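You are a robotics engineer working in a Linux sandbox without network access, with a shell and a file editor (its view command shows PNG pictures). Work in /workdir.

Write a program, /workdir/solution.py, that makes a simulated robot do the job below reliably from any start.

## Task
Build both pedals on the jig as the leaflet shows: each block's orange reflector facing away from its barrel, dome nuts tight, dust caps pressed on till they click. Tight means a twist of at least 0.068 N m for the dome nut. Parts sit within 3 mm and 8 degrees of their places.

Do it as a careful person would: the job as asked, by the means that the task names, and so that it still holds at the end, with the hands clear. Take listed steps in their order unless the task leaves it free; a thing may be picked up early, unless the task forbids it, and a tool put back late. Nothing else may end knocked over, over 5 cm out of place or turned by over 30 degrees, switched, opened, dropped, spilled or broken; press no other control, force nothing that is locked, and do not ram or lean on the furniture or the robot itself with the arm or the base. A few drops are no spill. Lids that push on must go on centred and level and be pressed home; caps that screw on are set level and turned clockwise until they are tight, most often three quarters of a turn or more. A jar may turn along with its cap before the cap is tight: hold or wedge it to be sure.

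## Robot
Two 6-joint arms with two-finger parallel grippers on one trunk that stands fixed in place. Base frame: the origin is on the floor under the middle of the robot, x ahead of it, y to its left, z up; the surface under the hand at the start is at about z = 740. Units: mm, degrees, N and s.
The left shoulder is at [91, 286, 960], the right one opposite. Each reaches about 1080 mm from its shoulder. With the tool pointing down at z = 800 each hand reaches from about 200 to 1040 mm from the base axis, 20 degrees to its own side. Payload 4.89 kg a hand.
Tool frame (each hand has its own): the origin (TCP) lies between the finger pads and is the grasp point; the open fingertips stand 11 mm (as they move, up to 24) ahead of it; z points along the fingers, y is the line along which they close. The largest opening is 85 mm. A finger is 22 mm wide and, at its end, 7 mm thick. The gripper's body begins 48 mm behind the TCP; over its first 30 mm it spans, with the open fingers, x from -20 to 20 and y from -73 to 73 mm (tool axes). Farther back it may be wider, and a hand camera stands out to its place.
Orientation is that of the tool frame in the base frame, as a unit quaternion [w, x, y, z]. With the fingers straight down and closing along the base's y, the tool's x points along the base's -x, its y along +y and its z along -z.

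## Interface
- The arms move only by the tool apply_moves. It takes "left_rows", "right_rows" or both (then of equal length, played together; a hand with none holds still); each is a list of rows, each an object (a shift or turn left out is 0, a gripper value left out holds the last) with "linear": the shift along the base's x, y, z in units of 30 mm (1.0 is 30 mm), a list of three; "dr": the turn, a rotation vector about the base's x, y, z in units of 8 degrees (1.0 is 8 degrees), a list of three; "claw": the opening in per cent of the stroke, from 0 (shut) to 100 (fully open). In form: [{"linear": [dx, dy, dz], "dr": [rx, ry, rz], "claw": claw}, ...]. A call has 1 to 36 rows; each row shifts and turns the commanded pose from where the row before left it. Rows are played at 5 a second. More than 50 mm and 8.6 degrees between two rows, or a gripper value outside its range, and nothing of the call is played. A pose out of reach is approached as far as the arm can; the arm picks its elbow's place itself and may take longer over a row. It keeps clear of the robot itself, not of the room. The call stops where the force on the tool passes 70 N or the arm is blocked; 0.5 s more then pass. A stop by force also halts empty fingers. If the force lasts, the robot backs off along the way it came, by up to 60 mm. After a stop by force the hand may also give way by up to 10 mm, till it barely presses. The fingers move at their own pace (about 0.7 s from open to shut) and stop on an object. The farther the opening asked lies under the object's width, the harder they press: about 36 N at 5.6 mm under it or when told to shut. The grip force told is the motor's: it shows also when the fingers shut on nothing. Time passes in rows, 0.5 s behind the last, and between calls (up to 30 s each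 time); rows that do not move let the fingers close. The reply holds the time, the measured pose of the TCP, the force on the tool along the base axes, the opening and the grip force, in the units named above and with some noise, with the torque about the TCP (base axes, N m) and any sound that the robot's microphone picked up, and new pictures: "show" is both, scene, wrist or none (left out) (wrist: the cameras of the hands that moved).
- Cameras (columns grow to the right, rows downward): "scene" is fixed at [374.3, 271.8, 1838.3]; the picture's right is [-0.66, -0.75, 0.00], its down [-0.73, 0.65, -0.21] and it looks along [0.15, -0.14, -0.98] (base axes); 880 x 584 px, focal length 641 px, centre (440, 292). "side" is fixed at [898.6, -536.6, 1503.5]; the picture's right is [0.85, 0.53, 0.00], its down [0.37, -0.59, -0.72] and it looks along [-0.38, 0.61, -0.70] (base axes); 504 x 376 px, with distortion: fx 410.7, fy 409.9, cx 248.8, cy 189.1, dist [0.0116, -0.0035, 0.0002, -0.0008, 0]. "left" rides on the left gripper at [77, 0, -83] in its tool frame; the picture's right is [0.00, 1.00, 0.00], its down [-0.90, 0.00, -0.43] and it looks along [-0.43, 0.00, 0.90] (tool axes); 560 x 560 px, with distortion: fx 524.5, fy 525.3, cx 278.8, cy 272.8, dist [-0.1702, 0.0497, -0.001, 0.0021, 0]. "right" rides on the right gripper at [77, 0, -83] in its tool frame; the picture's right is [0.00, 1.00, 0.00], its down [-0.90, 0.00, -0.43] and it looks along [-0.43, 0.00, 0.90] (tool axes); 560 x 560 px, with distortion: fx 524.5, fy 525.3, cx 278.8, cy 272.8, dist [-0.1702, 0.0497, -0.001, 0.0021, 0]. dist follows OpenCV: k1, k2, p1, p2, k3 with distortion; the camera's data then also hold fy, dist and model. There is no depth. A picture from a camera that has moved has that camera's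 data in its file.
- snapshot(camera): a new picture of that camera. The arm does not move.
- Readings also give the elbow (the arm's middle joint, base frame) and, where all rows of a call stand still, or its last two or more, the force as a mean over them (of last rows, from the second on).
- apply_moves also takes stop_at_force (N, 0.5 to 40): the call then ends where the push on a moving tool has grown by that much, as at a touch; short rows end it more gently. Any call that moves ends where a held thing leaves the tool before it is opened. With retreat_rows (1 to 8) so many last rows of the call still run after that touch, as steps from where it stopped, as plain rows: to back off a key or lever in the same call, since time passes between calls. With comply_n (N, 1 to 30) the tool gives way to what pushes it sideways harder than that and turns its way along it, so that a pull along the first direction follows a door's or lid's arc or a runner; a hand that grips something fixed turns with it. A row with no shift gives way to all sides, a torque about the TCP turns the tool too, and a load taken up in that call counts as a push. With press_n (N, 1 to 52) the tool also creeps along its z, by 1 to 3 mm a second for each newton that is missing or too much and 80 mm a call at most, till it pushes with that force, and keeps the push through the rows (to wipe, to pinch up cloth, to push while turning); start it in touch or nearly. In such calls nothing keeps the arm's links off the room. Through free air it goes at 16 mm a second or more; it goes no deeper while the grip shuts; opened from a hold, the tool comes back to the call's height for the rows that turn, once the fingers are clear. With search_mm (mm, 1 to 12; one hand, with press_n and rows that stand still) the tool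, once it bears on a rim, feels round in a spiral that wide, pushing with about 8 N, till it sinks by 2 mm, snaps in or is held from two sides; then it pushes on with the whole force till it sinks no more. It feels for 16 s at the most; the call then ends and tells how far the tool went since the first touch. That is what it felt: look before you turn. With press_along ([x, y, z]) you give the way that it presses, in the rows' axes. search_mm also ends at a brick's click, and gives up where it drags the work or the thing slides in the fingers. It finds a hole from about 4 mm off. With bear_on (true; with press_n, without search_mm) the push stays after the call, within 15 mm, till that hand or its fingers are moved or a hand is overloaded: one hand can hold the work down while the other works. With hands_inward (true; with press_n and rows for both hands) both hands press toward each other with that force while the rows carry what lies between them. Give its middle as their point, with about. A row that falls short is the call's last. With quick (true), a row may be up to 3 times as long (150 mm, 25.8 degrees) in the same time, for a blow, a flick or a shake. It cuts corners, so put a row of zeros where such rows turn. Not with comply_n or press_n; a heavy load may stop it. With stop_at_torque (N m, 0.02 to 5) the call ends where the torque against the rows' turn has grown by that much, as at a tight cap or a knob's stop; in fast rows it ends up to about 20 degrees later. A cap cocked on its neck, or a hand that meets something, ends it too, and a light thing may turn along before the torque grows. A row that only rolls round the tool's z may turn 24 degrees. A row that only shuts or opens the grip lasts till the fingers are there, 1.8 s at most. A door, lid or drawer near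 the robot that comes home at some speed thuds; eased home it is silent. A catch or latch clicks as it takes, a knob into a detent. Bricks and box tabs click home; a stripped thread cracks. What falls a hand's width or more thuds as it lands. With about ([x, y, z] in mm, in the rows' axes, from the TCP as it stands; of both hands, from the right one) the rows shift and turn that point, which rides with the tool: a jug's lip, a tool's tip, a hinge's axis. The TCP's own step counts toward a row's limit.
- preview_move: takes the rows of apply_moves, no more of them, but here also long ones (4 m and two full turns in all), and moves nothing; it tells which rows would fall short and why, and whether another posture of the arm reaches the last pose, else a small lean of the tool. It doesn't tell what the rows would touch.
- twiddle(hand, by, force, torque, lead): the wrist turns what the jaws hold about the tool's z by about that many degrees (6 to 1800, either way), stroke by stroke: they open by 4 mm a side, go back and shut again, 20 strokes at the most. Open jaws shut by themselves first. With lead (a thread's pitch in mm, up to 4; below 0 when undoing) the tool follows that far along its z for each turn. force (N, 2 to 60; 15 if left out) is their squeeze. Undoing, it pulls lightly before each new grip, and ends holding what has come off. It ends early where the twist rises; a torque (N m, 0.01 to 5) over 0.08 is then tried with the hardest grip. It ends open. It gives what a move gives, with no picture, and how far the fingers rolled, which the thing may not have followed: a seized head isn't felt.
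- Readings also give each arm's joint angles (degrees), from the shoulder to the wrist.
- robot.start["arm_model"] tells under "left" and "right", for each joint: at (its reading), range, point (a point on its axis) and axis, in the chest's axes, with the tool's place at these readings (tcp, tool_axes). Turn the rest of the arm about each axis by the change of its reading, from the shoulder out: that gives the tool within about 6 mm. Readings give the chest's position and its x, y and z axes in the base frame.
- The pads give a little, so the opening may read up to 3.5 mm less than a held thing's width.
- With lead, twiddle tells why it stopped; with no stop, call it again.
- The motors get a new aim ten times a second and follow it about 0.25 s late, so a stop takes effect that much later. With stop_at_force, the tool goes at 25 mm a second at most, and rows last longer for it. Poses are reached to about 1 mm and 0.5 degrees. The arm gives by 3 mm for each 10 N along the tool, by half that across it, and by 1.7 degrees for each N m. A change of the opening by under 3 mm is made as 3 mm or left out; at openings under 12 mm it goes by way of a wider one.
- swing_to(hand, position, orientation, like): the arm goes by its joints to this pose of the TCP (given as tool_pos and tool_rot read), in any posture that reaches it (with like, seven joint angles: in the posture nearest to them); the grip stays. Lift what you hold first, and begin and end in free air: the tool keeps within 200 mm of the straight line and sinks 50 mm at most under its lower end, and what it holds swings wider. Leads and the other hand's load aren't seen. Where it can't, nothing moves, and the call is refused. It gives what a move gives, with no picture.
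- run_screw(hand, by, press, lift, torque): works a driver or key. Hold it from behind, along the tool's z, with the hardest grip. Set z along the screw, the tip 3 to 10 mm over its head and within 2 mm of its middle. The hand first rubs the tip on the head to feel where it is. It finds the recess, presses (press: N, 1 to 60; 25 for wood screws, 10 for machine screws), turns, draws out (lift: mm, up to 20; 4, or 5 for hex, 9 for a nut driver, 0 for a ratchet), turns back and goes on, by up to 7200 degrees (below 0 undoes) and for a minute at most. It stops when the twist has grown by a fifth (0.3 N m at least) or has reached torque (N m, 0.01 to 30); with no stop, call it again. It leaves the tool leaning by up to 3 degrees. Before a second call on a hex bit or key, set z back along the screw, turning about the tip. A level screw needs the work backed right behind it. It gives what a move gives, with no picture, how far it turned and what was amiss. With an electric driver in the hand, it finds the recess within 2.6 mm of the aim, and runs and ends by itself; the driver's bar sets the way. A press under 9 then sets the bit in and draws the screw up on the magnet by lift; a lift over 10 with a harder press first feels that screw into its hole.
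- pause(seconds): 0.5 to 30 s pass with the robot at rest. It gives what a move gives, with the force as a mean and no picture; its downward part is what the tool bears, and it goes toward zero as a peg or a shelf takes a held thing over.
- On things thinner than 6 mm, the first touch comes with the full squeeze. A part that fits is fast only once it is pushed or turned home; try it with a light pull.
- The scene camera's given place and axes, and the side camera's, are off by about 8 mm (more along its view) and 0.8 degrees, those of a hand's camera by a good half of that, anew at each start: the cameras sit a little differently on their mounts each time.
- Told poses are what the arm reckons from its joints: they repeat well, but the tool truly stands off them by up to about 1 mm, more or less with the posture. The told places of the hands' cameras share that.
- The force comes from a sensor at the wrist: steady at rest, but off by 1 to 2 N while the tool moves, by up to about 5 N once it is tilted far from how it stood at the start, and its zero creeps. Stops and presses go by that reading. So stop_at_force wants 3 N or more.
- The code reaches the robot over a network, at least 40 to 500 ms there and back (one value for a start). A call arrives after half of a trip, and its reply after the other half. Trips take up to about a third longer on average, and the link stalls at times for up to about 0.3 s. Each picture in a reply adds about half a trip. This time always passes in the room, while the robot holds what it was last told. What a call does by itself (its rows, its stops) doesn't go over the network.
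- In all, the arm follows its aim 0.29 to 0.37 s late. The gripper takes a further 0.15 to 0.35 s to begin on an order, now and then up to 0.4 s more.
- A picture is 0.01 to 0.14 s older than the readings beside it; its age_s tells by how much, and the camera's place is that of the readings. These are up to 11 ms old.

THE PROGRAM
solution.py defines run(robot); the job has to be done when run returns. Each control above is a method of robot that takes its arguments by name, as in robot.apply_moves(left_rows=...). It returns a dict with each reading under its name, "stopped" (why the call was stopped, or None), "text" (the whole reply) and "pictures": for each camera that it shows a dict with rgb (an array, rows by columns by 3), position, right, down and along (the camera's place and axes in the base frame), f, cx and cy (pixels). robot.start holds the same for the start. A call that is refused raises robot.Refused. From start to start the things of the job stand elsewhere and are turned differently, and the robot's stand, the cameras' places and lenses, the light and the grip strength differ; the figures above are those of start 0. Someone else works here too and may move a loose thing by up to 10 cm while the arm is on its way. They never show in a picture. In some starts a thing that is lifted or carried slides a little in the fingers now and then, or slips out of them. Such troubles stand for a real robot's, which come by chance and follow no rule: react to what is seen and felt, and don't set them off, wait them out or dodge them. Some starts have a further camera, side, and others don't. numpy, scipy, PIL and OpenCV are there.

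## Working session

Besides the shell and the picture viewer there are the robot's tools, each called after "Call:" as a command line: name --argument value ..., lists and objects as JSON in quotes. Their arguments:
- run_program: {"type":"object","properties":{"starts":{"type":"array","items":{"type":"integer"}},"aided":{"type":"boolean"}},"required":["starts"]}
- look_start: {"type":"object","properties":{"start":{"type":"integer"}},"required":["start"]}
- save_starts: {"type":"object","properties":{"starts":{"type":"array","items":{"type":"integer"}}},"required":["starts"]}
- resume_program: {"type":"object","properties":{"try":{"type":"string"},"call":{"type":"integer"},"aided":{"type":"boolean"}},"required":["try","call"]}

Start 0 reads:
clock: 0.0
left_tool_pos: [511.3, 387.6, 1009.6]
left_tool_rot: [0.0, 0.0, 1.0, 0.0]
left_wrist_force: [0.0, 0.0, 0.0]
left_torque: [0.0, 0.0, 0.0]
left_finger_gap: 85.0
left_gripper_force: 0.1
left_joint angles: [-13.1, -5.0, 0.0, 114.7, 109.7, 90.0, -13.1]
left_elbow: [26.1, 404.7, 1383.1]
right_tool_pos: [540.6, -148.5, 1070.3]
right_tool_rot: [0.0, 0.0, 1.0, 0.0]
right_wrist_force: [0.0, 0.0, 0.0]
right_torque: [0.0, 0.0, 0.0]
right_finger_gap: 85.0
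right_gripper_force: 0.0
right_joint angles: [15.4, 6.7, 0.0, 93.5, 100.2, 90.0, 15.4]
right_elbow: [105.8, -400.1, 1382.0]
chest position: [0.0, 0.1, 959.9]
chest axes: [[1.0, 0.0, 0.0], [0.0, 1.0, 0.0], [0.0, 0.0, 1.0]]
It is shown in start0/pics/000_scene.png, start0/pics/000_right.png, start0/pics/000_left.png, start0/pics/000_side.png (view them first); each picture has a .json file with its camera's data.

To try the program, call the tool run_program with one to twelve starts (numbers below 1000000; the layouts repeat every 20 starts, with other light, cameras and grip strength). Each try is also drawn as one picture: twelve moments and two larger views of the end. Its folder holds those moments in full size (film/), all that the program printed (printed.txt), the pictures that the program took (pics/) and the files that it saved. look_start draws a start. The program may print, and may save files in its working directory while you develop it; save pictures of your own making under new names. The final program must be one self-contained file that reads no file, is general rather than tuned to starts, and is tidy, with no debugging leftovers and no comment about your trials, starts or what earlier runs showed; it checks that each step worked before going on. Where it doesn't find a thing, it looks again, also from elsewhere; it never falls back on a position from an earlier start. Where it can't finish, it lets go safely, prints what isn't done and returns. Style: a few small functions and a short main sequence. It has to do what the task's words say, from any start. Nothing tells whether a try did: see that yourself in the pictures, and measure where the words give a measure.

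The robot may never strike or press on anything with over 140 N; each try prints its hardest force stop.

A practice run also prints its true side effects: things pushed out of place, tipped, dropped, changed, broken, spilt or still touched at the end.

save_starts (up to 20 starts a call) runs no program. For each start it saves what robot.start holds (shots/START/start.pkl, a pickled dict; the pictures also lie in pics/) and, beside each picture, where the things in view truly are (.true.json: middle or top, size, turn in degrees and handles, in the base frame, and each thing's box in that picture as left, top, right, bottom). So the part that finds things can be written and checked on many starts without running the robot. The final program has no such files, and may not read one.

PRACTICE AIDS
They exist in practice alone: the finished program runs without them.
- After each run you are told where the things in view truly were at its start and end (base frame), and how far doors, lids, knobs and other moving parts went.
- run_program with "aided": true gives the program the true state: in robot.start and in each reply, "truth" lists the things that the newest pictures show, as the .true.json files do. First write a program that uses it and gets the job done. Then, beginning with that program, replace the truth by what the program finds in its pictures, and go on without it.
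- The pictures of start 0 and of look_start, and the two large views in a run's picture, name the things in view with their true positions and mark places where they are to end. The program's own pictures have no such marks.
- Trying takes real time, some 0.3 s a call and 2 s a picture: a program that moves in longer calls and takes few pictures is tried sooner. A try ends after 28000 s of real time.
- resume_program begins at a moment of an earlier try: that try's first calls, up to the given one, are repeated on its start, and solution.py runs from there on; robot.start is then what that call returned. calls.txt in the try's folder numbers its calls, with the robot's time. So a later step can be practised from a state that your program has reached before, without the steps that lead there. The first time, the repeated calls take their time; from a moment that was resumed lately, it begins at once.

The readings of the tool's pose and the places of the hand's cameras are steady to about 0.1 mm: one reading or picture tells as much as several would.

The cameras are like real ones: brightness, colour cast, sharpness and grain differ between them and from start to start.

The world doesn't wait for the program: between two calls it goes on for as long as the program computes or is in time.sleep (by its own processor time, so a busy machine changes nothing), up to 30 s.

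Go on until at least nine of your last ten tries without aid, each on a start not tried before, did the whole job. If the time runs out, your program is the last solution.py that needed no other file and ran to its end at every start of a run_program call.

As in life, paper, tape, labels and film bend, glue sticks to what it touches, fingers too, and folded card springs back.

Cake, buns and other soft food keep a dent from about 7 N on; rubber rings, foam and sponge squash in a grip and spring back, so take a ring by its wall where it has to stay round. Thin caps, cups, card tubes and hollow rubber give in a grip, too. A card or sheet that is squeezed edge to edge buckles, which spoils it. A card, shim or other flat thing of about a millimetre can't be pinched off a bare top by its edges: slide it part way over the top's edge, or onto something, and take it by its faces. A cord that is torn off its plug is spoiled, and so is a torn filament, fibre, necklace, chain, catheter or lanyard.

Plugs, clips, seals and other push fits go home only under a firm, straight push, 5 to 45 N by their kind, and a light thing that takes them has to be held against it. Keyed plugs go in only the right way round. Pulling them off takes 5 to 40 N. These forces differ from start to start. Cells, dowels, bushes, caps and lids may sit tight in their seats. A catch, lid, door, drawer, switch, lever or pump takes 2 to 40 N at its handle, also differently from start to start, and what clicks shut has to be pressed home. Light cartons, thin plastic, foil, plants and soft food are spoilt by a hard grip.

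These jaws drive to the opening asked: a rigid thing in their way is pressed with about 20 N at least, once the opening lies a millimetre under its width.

```bash
cd /workdir; ls -laR . | head -60; cat start0/pics/*.json; nproc; free -g; python3 -V
```

```text
.:
total 16
drwxr-xr-x  4 agent agent 4096 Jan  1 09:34 .
drwxr-xr-x 22 root  root  4096 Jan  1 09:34 ..
drwxr-xr-x  2 agent agent 4096 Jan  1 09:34 pics
drwxr-xr-x  3 agent agent 4096 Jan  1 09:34 start0

./pics:
total 8
drwxr-xr-x 2 agent agent 4096 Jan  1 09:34 .
drwxr-xr-x 4 agent agent 4096 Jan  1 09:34 ..

./start0:
total 12
drwxr-xr-x 3 agent agent 4096 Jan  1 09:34 .
drwxr-xr-x 4 agent agent 4096 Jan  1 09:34 ..
drwxr-xr-x 2 agent agent 4096 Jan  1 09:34 pics

./start0/pics:
total 1784
drwxr-xr-x 2 agent agent   4096 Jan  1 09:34 .
drwxr-xr-x 3 agent agent   4096 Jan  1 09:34 ..
-rw-r--r-- 1 agent agent    270 Jan  1  1970 000_left.json
-rw-r--r-- 1 agent agent 368797 Jan  1  1970 000_left.png
-rw-r--r-- 1 agent agent    272 Jan  1  1970 000_right.json
-rw-r--r-- 1 agent agent 348790 Jan  1  1970 000_right.png
-rw-r--r-- 1 agent agent    196 Jan  1  1970 000_scene.json
-rw-r--r-- 1 agent agent 746742 Jan  1  1970 000_scene.png
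-rw-r--r-- 1 agent agent    275 Jan  1  1970 000_side.json
-rw-r--r-- 1 agent agent 324650 Jan  1  1970 000_side.png
{"position": [435.2, 388.0, 1093.3], "right": [-0.001, 1.0, 0.0012], "down": [0.9023, 0.0004, 0.4311], "along": [0.4311, 0.0015, -0.9023], "f": 524.5, "cx": 278.8, "cy": 272.8, "fy": 525.3, "dist": [-0.1702, 0.0497, -0.001, 0.0021, 0], "model": "radial", "age_s": 0.026}{"position": [463.8, -149.0, 1152.8], "right": [-0.0007, 1.0, 0.0004], "down": [0.9026, 0.0005, 0.4303], "along": [0.4303, 0.0007, -0.9026], "f": 524.5, "cx": 278.8, "cy": 272.8, "fy": 525.3, "dist": [-0.1702, 0.0497, -0.001, 0.0021, 0], "model": "radial", "age_s": 0.038}{"position": [374.3, 271.8, 1838.3], "right": [-0.6647, -0.7471, 0.0], "down": [-0.7309, 0.6503, -0.207], "along": [0.1547, -0.1376, -0.9783], "f": 640.8, "cx": 440.0, "cy": 292.0, "age_s": 0.043}{"position": [898.6, -536.6, 1503.5], "right": [0.8453, 0.5344, 0.0], "down": [0.3721, -0.5886, -0.7177], "along": [-0.3835, 0.6066, -0.6964], "f": 410.7, "cx": 248.8, "cy": 189.1, "fy": 409.9, "dist": [0.0116, -0.0035, 0.0002, -0.0008, 0], "model": "radial", "age_s": 0.028}2
               total        used        free      shared  buff/cache   available
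Mem:               3           0           3           0           0           3
Swap:              0           0           0
Python 3.13.15
```

View /workdir/start0/pics/000_scene.png

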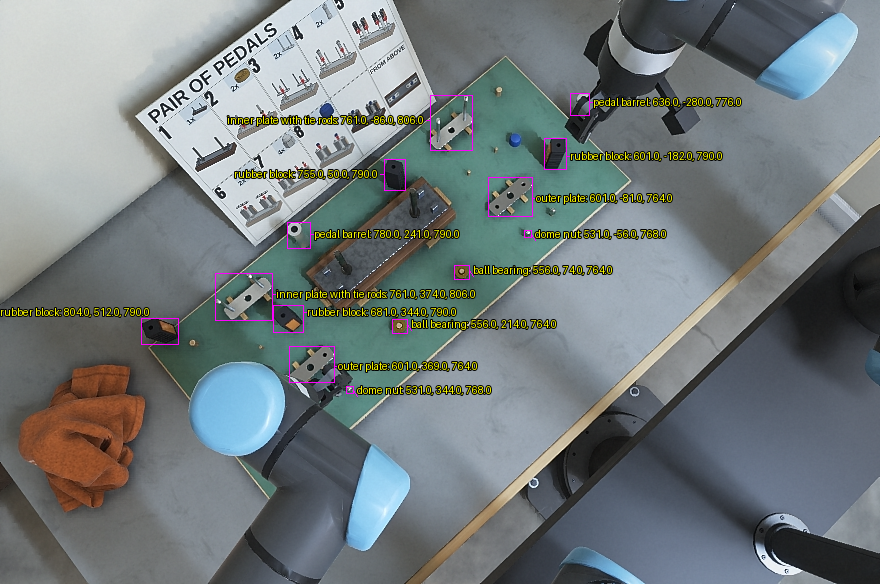

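View /workdir/start0/pics/000_right.png

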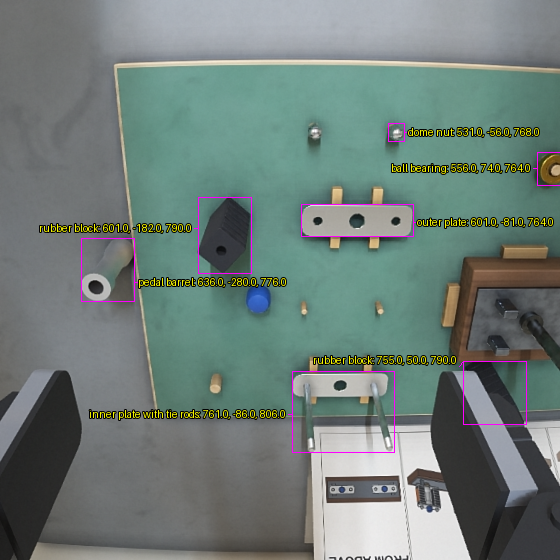

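View /workdir/start0/pics/000_left.png

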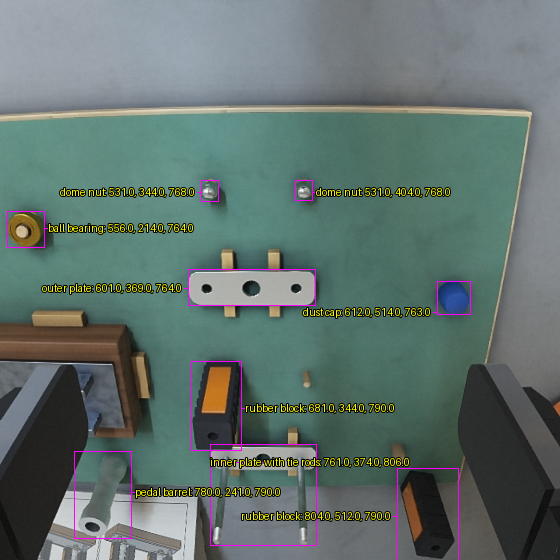

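View /workdir/start0/pics/000_side.png

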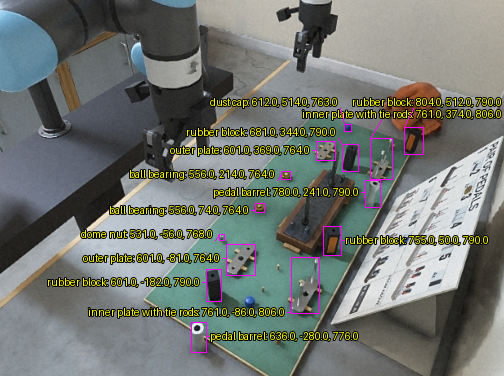

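Call:
save_starts --starts '[0,1,2,3,4,5,6,7,8,9,10,11,12,13,14,15,16,17,18,19]'

```text
shots/0: start.pkl, pics/000_scene.true.json, pics/000_right.true.json, pics/000_left.true.json, pics/000_side.true.json
shots/1: start.pkl, pics/000_scene.true.json, pics/000_right.true.json, pics/000_left.true.json, pics/000_side.true.json
shots/2: start.pkl, pics/000_scene.true.json, pics/000_right.true.json, pics/000_left.true.json, pics/000_side.true.json
shots/3: start.pkl, pics/000_scene.true.json, pics/000_right.true.json, pics/000_left.true.json, pics/000_side.true.json
shots/4: start.pkl, pics/000_scene.true.json, pics/000_right.true.json, pics/000_left.true.json, pics/000_side.true.json
shots/5: start.pkl, pics/000_scene.true.json, pics/000_right.true.json, pics/000_left.true.json, pics/000_side.true.json
shots/6: start.pkl, pics/000_scene.true.json, pics/000_right.true.json, pics/000_left.true.json, pics/000_side.true.json
shots/7: start.pkl, pics/000_scene.true.json, pics/000_right.true.json, pics/000_left.true.json, pics/000_side.true.json
shots/8: start.pkl, pics/000_scene.true.json, pics/000_right.true.json, pics/000_left.true.json, pics/000_side.true.json
shots/9: start.pkl, pics/000_scene.true.json, pics/000_right.true.json, pics/000_left.true.json, pics/000_side.true.json
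shots/10: start.pkl, pics/000_scene.true.json, pics/000_right.true.json, pics/000_left.true.json, pics/000_side.true.json
shots/11: start.pkl, pics/000_scene.true.json, pics/000_right.true.json, pics/000_left.true.json, pics/000_side.true.json
shots/12: start.pkl, pics/000_scene.true.json, pics/000_right.true.json, pics/000_left.true.json, pics/000_side.true.json
shots/13: start.pkl, pics/000_scene.true.json, pics/000_right.true.json, pics/000_left.true.json, pics/000_side.true.json
shots/14: start.pkl, pics/000_scene.true.json, pics/000_right.true.json, pics/000_left.true.json, pics/000_side.true.json
shots/15: start.pkl, pics/000_scene.true.json, pics/000_right.true.json, pics/000_left.true.json, pics/000_side.true.json
shots/16: start.pkl, pics/000_scene.true.json, pics/000_right.true.json, pics/000_left.true.json, pics/000_side.true.json
shots/17: start.pkl, pics/000_scene.true.json, pics/000_right.true.json, pics/000_left.true.json, pics/000_side.true.json
shots/18: start.pkl, pics/000_scene.true.json, pics/000_right.true.json, pics/000_left.true.json, pics/000_side.true.json
shots/19: start.pkl, pics/000_scene.true.json, pics/000_right.true.json, pics/000_left.true.json, pics/000_side.true.json
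```

```bash
cd /workdir; ls -R shots/0; for f in shots/0/pics/*.true.json; do echo $f; python3 -c "
import json,sys
d=json.load(open('$f'))
if isinstance(d,dict):
    for k,v in d.items(): print(k,v)
else:
    for v in d: print(v)
"; done; python3 -c "
import pickle
d=pickle.load(open('shots/0/start.pkl','rb'))
for k,v in d.items():
    if k=='pictures':
        for c,p in v.items(): print(c,{a:(b if a!='rgb' else b.shape) for a,b in p.items()})
    else: print(k,repr(v))
"; pip list 2>/dev/null
```

```text
shots/0:
pics
start.pkl

shots/0/pics:
000_left.json
000_left.png
000_left.true.json
000_right.json
000_right.png
000_right.true.json
000_scene.json
000_scene.png
000_scene.true.json
000_side.json
000_side.png
000_side.true.json
shots/0/pics/000_left.true.json
time_s 0.0
things [{'name': 'ball bearing', 'centre': [556.0, 214.0, 764.0], 'size': [24.0, 24.0, 7.0], 'yaw': -90.0, 'tilt': 0, 'foot_top_z': [761.0, 768.0], 'box': [7, 211, 44, 247]}, {'name': 'inner plate with tie rods', 'centre': [761.0, 374.0, 806.0], 'size': [88.0, 26.0, 88.0], 'yaw': -90.0, 'tilt': 0, 'foot_top_z': [762.0, 849.0], 'box': [210, 444, 316, 545]}, {'name': 'pedal barrel', 'centre': [780.0, 241.0, 790.0], 'size': [22.0, 22.0, 72.0], 'yaw': -111.0, 'tilt': 0, 'foot_top_z': [754.0, 826.0], 'box': [74, 451, 131, 538]}, {'name': 'outer plate', 'centre': [601.0, 369.0, 764.0], 'size': [88.0, 26.0, 4.0], 'yaw': -90.0, 'tilt': 0, 'foot_top_z': [762.0, 766.0], 'box': [188, 269, 315, 305]}, {'name': 'rubber block', 'centre': [681.0, 344.0, 790.0], 'size': [24.0, 25.0, 72.0], 'yaw': 180.0, 'tilt': 0, 'foot_top_z': [754.0, 826.0], 'box': [191, 361, 241, 450]}, {'name': 'rubber block', 'centre': [804.0, 512.0, 790.0], 'size': [24.0, 25.0, 72.0], 'yaw': -106.0, 'tilt': 0, 'foot_top_z': [754.0, 826.0], 'box':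 [397, 468, 458, 561]}, {'name': 'ball bearing', 'centre': [556.0, 74.0, 764.0], 'size': [24.0, 24.0, 7.0], 'yaw': -90.0, 'tilt': 0, 'foot_top_z': [761.0, 768.0]}, {'name': 'inner plate with tie rods', 'centre': [761.0, -86.0, 806.0], 'size': [88.0, 26.0, 88.0], 'yaw': -90.0, 'tilt': 0, 'foot_top_z': [762.0, 849.0]}, {'name': 'pedal barrel', 'centre': [636.0, -280.0, 776.0], 'size': [22.0, 22.0, 72.0], 'yaw': -47.0, 'tilt': 0, 'foot_top_z': [740.0, 812.0]}, {'name': 'outer plate', 'centre': [601.0, -81.0, 764.0], 'size': [88.0, 26.0, 4.0], 'yaw': -90.0, 'tilt': 0, 'foot_top_z': [762.0, 766.0]}, {'name': 'rubber block', 'centre': [755.0, 50.0, 790.0], 'size': [24.0, 25.0, 72.0], 'yaw': -59.0, 'tilt': 0, 'foot_top_z': [754.0, 826.0]}, {'name': 'rubber block', 'centre': [601.0, -182.0, 790.0], 'size': [24.0, 25.0, 72.0], 'yaw': 48.0, 'tilt': 0, 'foot_top_z': [754.0, 826.0]}, {'name': 'dome nut', 'centre': [531.0, 344.0, 768.0], 'size': [10.0, 12.0, 13.0], 'yaw': -90.0, 'tilt': 0, 'foot_top_z': [762.0, 775.0], 'box': [201, 180, 218, 201]}, {'name': 'dome nut', 'centre': [531.0, 404.0, 768.0], 'size': [10.0, 12.0, 13.0], 'yaw': -90.0, 'tilt': 0, 'foot_top_z': [762.0, 775.0], 'box': [295, 180, 312, 200]}, {'name': 'dust cap', 'centre': [612.0, 514.0, 763.0], 'size': [21.0, 21.0, 17.0], 'yaw': -109.0, 'tilt': 0, 'foot_top_z': [754.0, 771.0], 'box': [437, 281, 470, 314]}, {'name': 'dome nut', 'centre': [531.0, -56.0, 768.0], 'size': [10.0, 12.0, 13.0], 'yaw': -90.0, 'tilt': 0, 'foot_top_z': [762.0, 775.0]}]
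shots/0/pics/000_right.true.json
time_s 0.0
things [{'name': 'ball bearing', 'centre': [556.0, 214.0, 764.0], 'size': [24.0, 24.0, 7.0], 'yaw': -90.0, 'tilt': 0, 'foot_top_z': [761.0, 768.0]}, {'name': 'inner plate with tie rods', 'centre': [761.0, 374.0, 806.0], 'size': [88.0, 26.0, 88.0], 'yaw': -90.0, 'tilt': 0, 'foot_top_z': [762.0, 849.0]}, {'name': 'pedal barrel', 'centre': [780.0, 241.0, 790.0], 'size': [22.0, 22.0, 72.0], 'yaw': -111.0, 'tilt': 0, 'foot_top_z': [754.0, 826.0]}, {'name': 'outer plate', 'centre': [601.0, 369.0, 764.0], 'size': [88.0, 26.0, 4.0], 'yaw': -90.0, 'tilt': 0, 'foot_top_z': [762.0, 766.0]}, {'name': 'rubber block', 'centre': [681.0, 344.0, 790.0], 'size': [24.0, 25.0, 72.0], 'yaw': 180.0, 'tilt': 0, 'foot_top_z': [754.0, 826.0]}, {'name': 'rubber block', 'centre': [804.0, 512.0, 790.0], 'size': [24.0, 25.0, 72.0], 'yaw': -106.0, 'tilt': 0, 'foot_top_z': [754.0, 826.0]}, {'name': 'ball bearing', 'centre': [556.0, 74.0, 764.0], 'size': [24.0, 24.0, 7.0], 'yaw': -90.0, 'tilt': 0, 'foot_top_z': [761.0, 768.0], 'box': [537, 152, 569, 185]}, {'name': 'inner plate with tie rods', 'centre': [761.0, -86.0, 806.0], 'size': [88.0, 26.0, 88.0], 'yaw': -90.0, 'tilt': 0, 'foot_top_z': [762.0, 849.0], 'box': [292, 371, 394, 452]}, {'name': 'pedal barrel', 'centre': [636.0, -280.0, 776.0], 'size': [22.0, 22.0, 72.0], 'yaw': -47.0, 'tilt': 0, 'foot_top_z': [740.0, 812.0], 'box': [81, 238, 134, 301]}, {'name': 'outer plate', 'centre': [601.0, -81.0, 764.0], 'size': [88.0, 26.0, 4.0], 'yaw': -90.0, 'tilt': 0, 'foot_top_z': [762.0, 766.0], 'box': [301, 204, 413, 236]}, {'name': 'rubber block', 'centre': [755.0, 50.0, 790.0], 'size': [24.0, 25.0, 72.0], 'yaw': -59.0, 'tilt': 0, 'foot_top_z': [754.0, 826.0], 'box': [463, 361, 526, 424]}, {'name': 'rubber block',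 'centre': [601.0, -182.0, 790.0], 'size': [24.0, 25.0, 72.0], 'yaw': 48.0, 'tilt': 0, 'foot_top_z': [754.0, 826.0], 'box': [198, 197, 251, 273]}, {'name': 'dome nut', 'centre': [531.0, 344.0, 768.0], 'size': [10.0, 12.0, 13.0], 'yaw': -90.0, 'tilt': 0, 'foot_top_z': [762.0, 775.0]}, {'name': 'dome nut', 'centre': [531.0, 404.0, 768.0], 'size': [10.0, 12.0, 13.0], 'yaw': -90.0, 'tilt': 0, 'foot_top_z': [762.0, 775.0]}, {'name': 'dust cap', 'centre': [612.0, 514.0, 763.0], 'size': [21.0, 21.0, 17.0], 'yaw': -109.0, 'tilt': 0, 'foot_top_z': [754.0, 771.0]}, {'name': 'dome nut', 'centre': [531.0, -56.0, 768.0], 'size': [10.0, 12.0, 13.0], 'yaw': -90.0, 'tilt': 0, 'foot_top_z': [762.0, 775.0], 'box': [388, 123, 404, 141]}]
shots/0/pics/000_scene.true.json
time_s 0.0
things [{'name': 'ball bearing', 'centre': [556.0, 214.0, 764.0], 'size': [24.0, 24.0, 7.0], 'yaw': -90.0, 'tilt': 0, 'foot_top_z': [761.0, 768.0], 'box': [392, 319, 407, 333]}, {'name': 'inner plate with tie rods', 'centre': [761.0, 374.0, 806.0], 'size': [88.0, 26.0, 88.0], 'yaw': -90.0, 'tilt': 0, 'foot_top_z': [762.0, 849.0], 'box': [215, 273, 272, 320]}, {'name': 'pedal barrel', 'centre': [780.0, 241.0, 790.0], 'size': [22.0, 22.0, 72.0], 'yaw': -111.0, 'tilt': 0, 'foot_top_z': [754.0, 826.0], 'box': [287, 222, 310, 248]}, {'name': 'outer plate', 'centre': [601.0, 369.0, 764.0], 'size': [88.0, 26.0, 4.0], 'yaw': -90.0, 'tilt': 0, 'foot_top_z': [762.0, 766.0], 'box': [289, 346, 334, 382]}, {'name': 'rubber block', 'centre': [681.0, 344.0, 790.0], 'size': [24.0, 25.0, 72.0], 'yaw': 180.0, 'tilt': 0, 'foot_top_z': [754.0, 826.0], 'box': [273, 305, 303, 332]}, {'name': 'rubber block', 'centre': [804.0, 512.0, 790.0], 'size': [24.0, 25.0, 72.0], 'yaw': -106.0, 'tilt': 0, 'foot_top_z': [754.0, 826.0], 'box': [141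, 318, 178, 344]}, {'name': 'ball bearing', 'centre': [556.0, 74.0, 764.0], 'size': [24.0, 24.0, 7.0], 'yaw': -90.0, 'tilt': 0, 'foot_top_z': [761.0, 768.0], 'box': [454, 265, 469, 279]}, {'name': 'inner plate with tie rods', 'centre': [761.0, -86.0, 806.0], 'size': [88.0, 26.0, 88.0], 'yaw': -90.0, 'tilt': 0, 'foot_top_z': [762.0, 849.0], 'box': [430, 95, 472, 150]}, {'name': 'pedal barrel', 'centre': [636.0, -280.0, 776.0], 'size': [22.0, 22.0, 72.0], 'yaw': -47.0, 'tilt': 0, 'foot_top_z': [740.0, 812.0], 'box': [570, 93, 589, 115]}, {'name': 'outer plate', 'centre': [601.0, -81.0, 764.0], 'size': [88.0, 26.0, 4.0], 'yaw': -90.0, 'tilt': 0, 'foot_top_z': [762.0, 766.0], 'box': [488, 177, 532, 216]}, {'name': 'rubber block', 'centre': [755.0, 50.0, 790.0], 'size': [24.0, 25.0, 72.0], 'yaw': -59.0, 'tilt': 0, 'foot_top_z': [754.0, 826.0], 'box': [384, 159, 405, 190]}, {'name': 'rubber block', 'centre': [601.0, -182.0, 790.0], 'size': [24.0, 25.0, 72.0], 'yaw': 48.0, 'tilt': 0, 'foot_top_z': [754.0, 826.0], 'box': [544, 138, 566, 169]}, {'name': 'dome nut', 'centre': [531.0, 344.0, 768.0], 'size': [10.0, 12.0, 13.0], 'yaw': -90.0, 'tilt': 0, 'foot_top_z': [762.0, 775.0], 'box': [346, 386, 353, 393]}, {'name': 'dome nut', 'centre': [531.0, 404.0, 768.0], 'size': [10.0, 12.0, 13.0], 'yaw': -90.0, 'tilt': 0, 'foot_top_z': [762.0, 775.0]}, {'name': 'dust cap', 'centre': [612.0, 514.0, 763.0], 'size': [21.0, 21.0, 17.0], 'yaw': -109.0, 'tilt': 0, 'foot_top_z': [754.0, 771.0]}, {'name': 'dome nut', 'centre': [531.0, -56.0, 768.0], 'size': [10.0, 12.0, 13.0], 'yaw': -90.0, 'tilt': 0, 'foot_top_z': [762.0, 775.0], 'box': [524, 230, 531, 237]}]
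shots/0/pics/000_side.true.json
time_s 0.0
things [{'name': 'ball bearing', 'centre': [556.0, 214.0, 764.0], 'size': [24.0, 24.0, 7.0], 'yaw': -90.0, 'tilt': 0, 'foot_top_z': [761.0, 768.0], 'box': [281, 171, 290, 179]}, {'name': 'inner plate with tie rods', 'centre': [761.0, 374.0, 806.0], 'size': [88.0, 26.0, 88.0], 'yaw': -90.0, 'tilt': 0, 'foot_top_z': [762.0, 849.0], 'box': [370, 138, 392, 179]}, {'name': 'pedal barrel', 'centre': [780.0, 241.0, 790.0], 'size': [22.0, 22.0, 72.0], 'yaw': -111.0, 'tilt': 0, 'foot_top_z': [754.0, 826.0], 'box': [365, 180, 380, 207]}, {'name': 'outer plate', 'centre': [601.0, 369.0, 764.0], 'size': [88.0, 26.0, 4.0], 'yaw': -90.0, 'tilt': 0, 'foot_top_z': [762.0, 766.0], 'box': [316, 141, 335, 160]}, {'name': 'rubber block', 'centre': [681.0, 344.0, 790.0], 'size': [24.0, 25.0, 72.0], 'yaw': 180.0, 'tilt': 0, 'foot_top_z': [754.0, 826.0], 'box': [342, 144, 358, 171]}, {'name': 'rubber block', 'centre': [804.0, 512.0, 790.0], 'size': [24.0, 25.0, 72.0], 'yaw': -106.0, 'tilt': 0, 'foot_top_z': [754.0, 826.0], 'box': [404, 127, 423, 154]}, {'name': 'ball bearing', 'centre': [556.0, 74.0, 764.0], 'size': [24.0, 24.0, 7.0], 'yaw': -90.0, 'tilt': 0, 'foot_top_z': [761.0, 768.0], 'box': [255, 203, 264, 212]}, {'name': 'inner plate with tie rods', 'centre': [761.0, -86.0, 806.0], 'size': [88.0, 26.0, 88.0], 'yaw': -90.0, 'tilt': 0, 'foot_top_z': [762.0, 849.0], 'box': [291, 257, 319, 313]}, {'name': 'pedal barrel', 'centre': [636.0, -280.0, 776.0], 'size': [22.0, 22.0, 72.0], 'yaw': -47.0, 'tilt': 0, 'foot_top_z': [740.0, 812.0], 'box': [191, 322, 206, 352]}, {'name': 'outer plate', 'centre': [601.0, -81.0, 764.0], 'size': [88.0, 26.0, 4.0], 'yaw': -90.0, 'tilt': 0, 'foot_top_z': [762.0, 766.0], 'box': [226, 244, 255, 275]}, {'name': 'rubber block',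 'centre': [755.0, 50.0, 790.0], 'size': [24.0, 25.0, 72.0], 'yaw': -59.0, 'tilt': 0, 'foot_top_z': [754.0, 826.0], 'box': [323, 226, 341, 255]}, {'name': 'rubber block', 'centre': [601.0, -182.0, 790.0], 'size': [24.0, 25.0, 72.0], 'yaw': 48.0, 'tilt': 0, 'foot_top_z': [754.0, 826.0], 'box': [206, 269, 221, 301]}, {'name': 'dome nut', 'centre': [531.0, 344.0, 768.0], 'size': [10.0, 12.0, 13.0], 'yaw': -90.0, 'tilt': 0, 'foot_top_z': [762.0, 775.0]}, {'name': 'dome nut', 'centre': [531.0, 404.0, 768.0], 'size': [10.0, 12.0, 13.0], 'yaw': -90.0, 'tilt': 0, 'foot_top_z': [762.0, 775.0]}, {'name': 'dust cap', 'centre': [612.0, 514.0, 763.0], 'size': [21.0, 21.0, 17.0], 'yaw': -109.0, 'tilt': 0, 'foot_top_z': [754.0, 771.0], 'box': [344, 124, 351, 131]}, {'name': 'dome nut', 'centre': [531.0, -56.0, 768.0], 'size': [10.0, 12.0, 13.0], 'yaw': -90.0, 'tilt': 0, 'foot_top_z': [762.0, 775.0], 'box': [219, 234, 224, 240]}]
stopped None
text 'clock: 0.0\nleft_tool_pos: [511.3, 387.6, 1009.6]\nleft_tool_rot: [0.0, 0.0, 1.0, 0.0]\nleft_wrist_force: [0.0, 0.0, 0.0]\nleft_torque: [0.0, 0.0, 0.0]\nleft_finger_gap: 85.0\nleft_gripper_force: 0.1\nleft_joint angles: [-13.1, -5.0, 0.0, 114.7, 109.7, 90.0, -13.1]\nleft_elbow: [26.1, 404.7, 1383.1]\nright_tool_pos: [540.6, -148.5, 1070.3]\nright_tool_rot: [0.0, 0.0, 1.0, 0.0]\nright_wrist_force: [0.0, 0.0, 0.0]\nright_torque: [0.0, 0.0, 0.0]\nright_finger_gap: 85.0\nright_gripper_force: 0.0\nright_joint angles: [15.4, 6.7, 0.0, 93.5, 100.2, 90.0, 15.4]\nright_elbow: [105.8, -400.1, 1382.0]\nchest position: [0.0, 0.1, 959.9]\nchest axes: [[1.0, 0.0, 0.0], [0.0, 1.0, 0.0], [0.0, 0.0, 1.0]]'
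clock 0.0
left_tool_pos [511.3, 387.6, 1009.6]
left_tool_rot [0.0, 0.0, 1.0, 0.0]
left_wrist_force [0.0, 0.0, 0.0]
left_torque [0.0, 0.0, 0.0]
left_finger_gap 85.0
left_gripper_force 0.1
left_joint angles [-13.1, -5.0, 0.0, 114.7, 109.7, 90.0, -13.1]
left_elbow [26.1, 404.7, 1383.1]
right_tool_pos [540.6, -148.5, 1070.3]
right_tool_rot [0.0, 0.0, 1.0, 0.0]
right_wrist_force [0.0, 0.0, 0.0]
right_torque [0.0, 0.0, 0.0]
right_finger_gap 85.0
right_gripper_force 0.0
right_joint angles [15.4, 6.7, 0.0, 93.5, 100.2, 90.0, 15.4]
right_elbow [105.8, -400.1, 1382.0]
chest position [0.0, 0.1, 959.9]
chest axes [[1.0, 0.0, 0.0], [0.0, 1.0, 0.0], [0.0, 0.0, 1.0]]
scene {'position': array([ 374.3,  271.8, 1838.3]), 'right': array([-0.6647, -0.7471,  0.    ]), 'down': array([-0.7309,  0.6503, -0.207 ]), 'along': array([ 0.1547, -0.1376, -0.9783]), 'f': 640.8, 'cx': 440.0, 'cy': 292.0, 'age_s': 0.043, 'rgb': (584, 880, 3)}
right {'position': array([ 463.8, -149. , 1152.8]), 'right': array([-7.e-04,  1.e+00,  4.e-04]), 'down': array([9.026e-01, 5.000e-04, 4.303e-01]), 'along': array([ 4.303e-01,  7.000e-04, -9.026e-01]), 'f': 524.5, 'cx': 278.8, 'cy': 272.8, 'fy': 525.3, 'dist': array([-0.1702,  0.0497, -0.001 ,  0.0021,  0.    ]), 'model': 'radial', 'age_s': 0.038, 'rgb': (560, 560, 3)}
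left {'position': array([ 435.2,  388. , 1093.3]), 'right': array([-0.001 ,  1.    ,  0.0012]), 'down': array([9.023e-01, 4.000e-04, 4.311e-01]), 'along': array([ 0.4311,  0.0015, -0.9023]), 'f': 524.5, 'cx': 278.8, 'cy': 272.8, 'fy': 525.3, 'dist': array([-0.1702,  0.0497, -0.001 ,  0.0021,  0.    ]), 'model': 'radial', 'age_s': 0.026, 'rgb': (560, 560, 3)}
side {'position': array([ 898.6, -536.6, 1503.5]), 'right': array([0.8453, 0.5344, 0.    ]), 'down': array([ 0.3721, -0.5886, -0.7177]), 'along': array([-0.3835,  0.6066, -0.6964]), 'f': 410.7, 'cx': 248.8, 'cy': 189.1, 'fy': 409.9, 'dist': array([ 0.0116, -0.0035,  0.0002, -0.0008,  0.    ]), 'model': 'radial', 'age_s': 0.028, 'rgb': (376, 504, 3)}
arm_model {'left': {'at': [-13.11, -4.99, 0.0, 114.66, 109.71, 90.04, -13.1], 'range': [[-170.0, 170.0], [-95.0, 112.0], [0.0, 0.0], [2.0, 164.0], [-66.0, 273.0], [-170.0, 170.0], [-175.0, 175.0]], 'point': [[60.0, 420.0, 0.0], [91.3, 285.6, 0.0], [91.3, 285.6, 0.0], [25.6, 404.8, 423.4], [385.1, 488.5, 291.5], [413.9, 364.8, 291.5], [511.3, 387.6, 191.5]], 'axis': [[0.0, 0.0, -1.0], [-0.2268, 0.974, 0.0], [0.0, 0.0, 0.0], [-0.2268, 0.974, 0.0], [0.2268, -0.974, 0.0], [0.974, 0.2268, 0.0007], [-0.0006, -0.0008, 1.0]], 'slides': [False, False, False, False, False, False, False], 'tcp': [511.4, 387.7, 49.5], 'tool_axes': [[-1.0, -0.0002, -0.0006], [-0.0002, 1.0, 0.0008], [0.0006, 0.0008, -1.0]]}, 'right': {'at': [15.4, 6.71, 0.0, 93.54, 100.25, 89.98, 15.41], 'range': [[-170.0, 170.0], [-95.0, 112.0], [0.0, 0.0], [2.0, 164.0], [-66.0, 273.0], [-170.0, 170.0], [-175.0, 175.0]], 'point': [[60.0, -420.0, 0.0], [23.4, -287.0, 0.0], [23.4, -287.0, 0.0], [106.0, -400.1, 422.1], [477.9, -297.7, 352.4], [444.2, -175.2, 352.4], [540.6, -148.6, 252.4]], 'axis': [[0.0, 0.0, 1.0], [-0.2655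, 0.9641, 0.0], [0.0, 0.0, 0.0], [-0.2655, 0.9641, 0.0], [0.2655, -0.9641, 0.0], [-0.9641, -0.2655, 0.0], [-0.0001, 0.0004, -1.0]], 'slides': [False, False, False, False, False, False, False], 'tcp': [540.6, -148.6, 110.3], 'tool_axes': [[-1.0, 0.0002, 0.0001], [0.0002, 1.0, 0.0004], [-0.0001, 0.0004, -1.0]]}}
```

```bash
cd /workdir; mkdir -p dev; python3 -c "
import numpy, scipy, cv2, PIL; print(numpy.__version__, scipy.__version__, cv2.__version__, PIL.__version__)
import importlib
for m in ['torch','sklearn','matplotlib','skimage','numba','mujoco','jax']:
    try: importlib.import_module(m); print(m,'yes')
    except Exception as e: print(m,'no')
"; which gcc g++ cc clang
cat > dev/mont.py <<'E'
import pickle, numpy as np, cv2, sys
def mont(ims, nc):
    h=max(i.shape[0] for i in ims); w=max(i.shape[1] for i in ims)
    nr=(len(ims)+nc-1)//nc
    out=np.zeros((nr*h,nc*w,3),np.uint8)
    for k,i in enumerate(ims): out[k//nc*h:k//nc*h+i.shape[0],k%nc*w:k%nc*w+i.shape[1]]=i
    return out
def save(p,rgb): cv2.imwrite(p,np.ascontiguousarray(rgb[...,::-1]))
if __name__=='__main__':
    for b in range(0,20,4):
        ims=[pickle.load(open(f'shots/{s}/start.pkl','rb'))['pictures']['scene']['rgb'] for s in range(b,b+4)]
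        save(f'dev/sc{b}.png',mont(ims,2))
    d=pickle.load(open('shots/0/start.pkl','rb'))['pictures']['scene']['rgb']
    save('dev/leaf.png',cv2.resize(d[0:260,120:450],None,fx=4,fy=4,interpolation=cv2.INTER_CUBIC))
E
python3 dev/mont.py
```

```text
2.3.5 1.16.1 4.12.0 12.3.0
torch no
sklearn no
matplotlib no
skimage no
numba no
mujoco yes
jax nowhich: no gcc in (/usr/local/sbin:/usr/local/bin:/usr/sbin:/usr/bin:/sbin:/bin)
which: no g++ in (/usr/local/sbin:/usr/local/bin:/usr/sbin:/usr/bin:/sbin:/bin)
which: no cc in (/usr/local/sbin:/usr/local/bin:/usr/sbin:/usr/bin:/sbin:/bin)
which: no clang in (/usr/local/sbin:/usr/local/bin:/usr/sbin:/usr/bin:/sbin:/bin)
```

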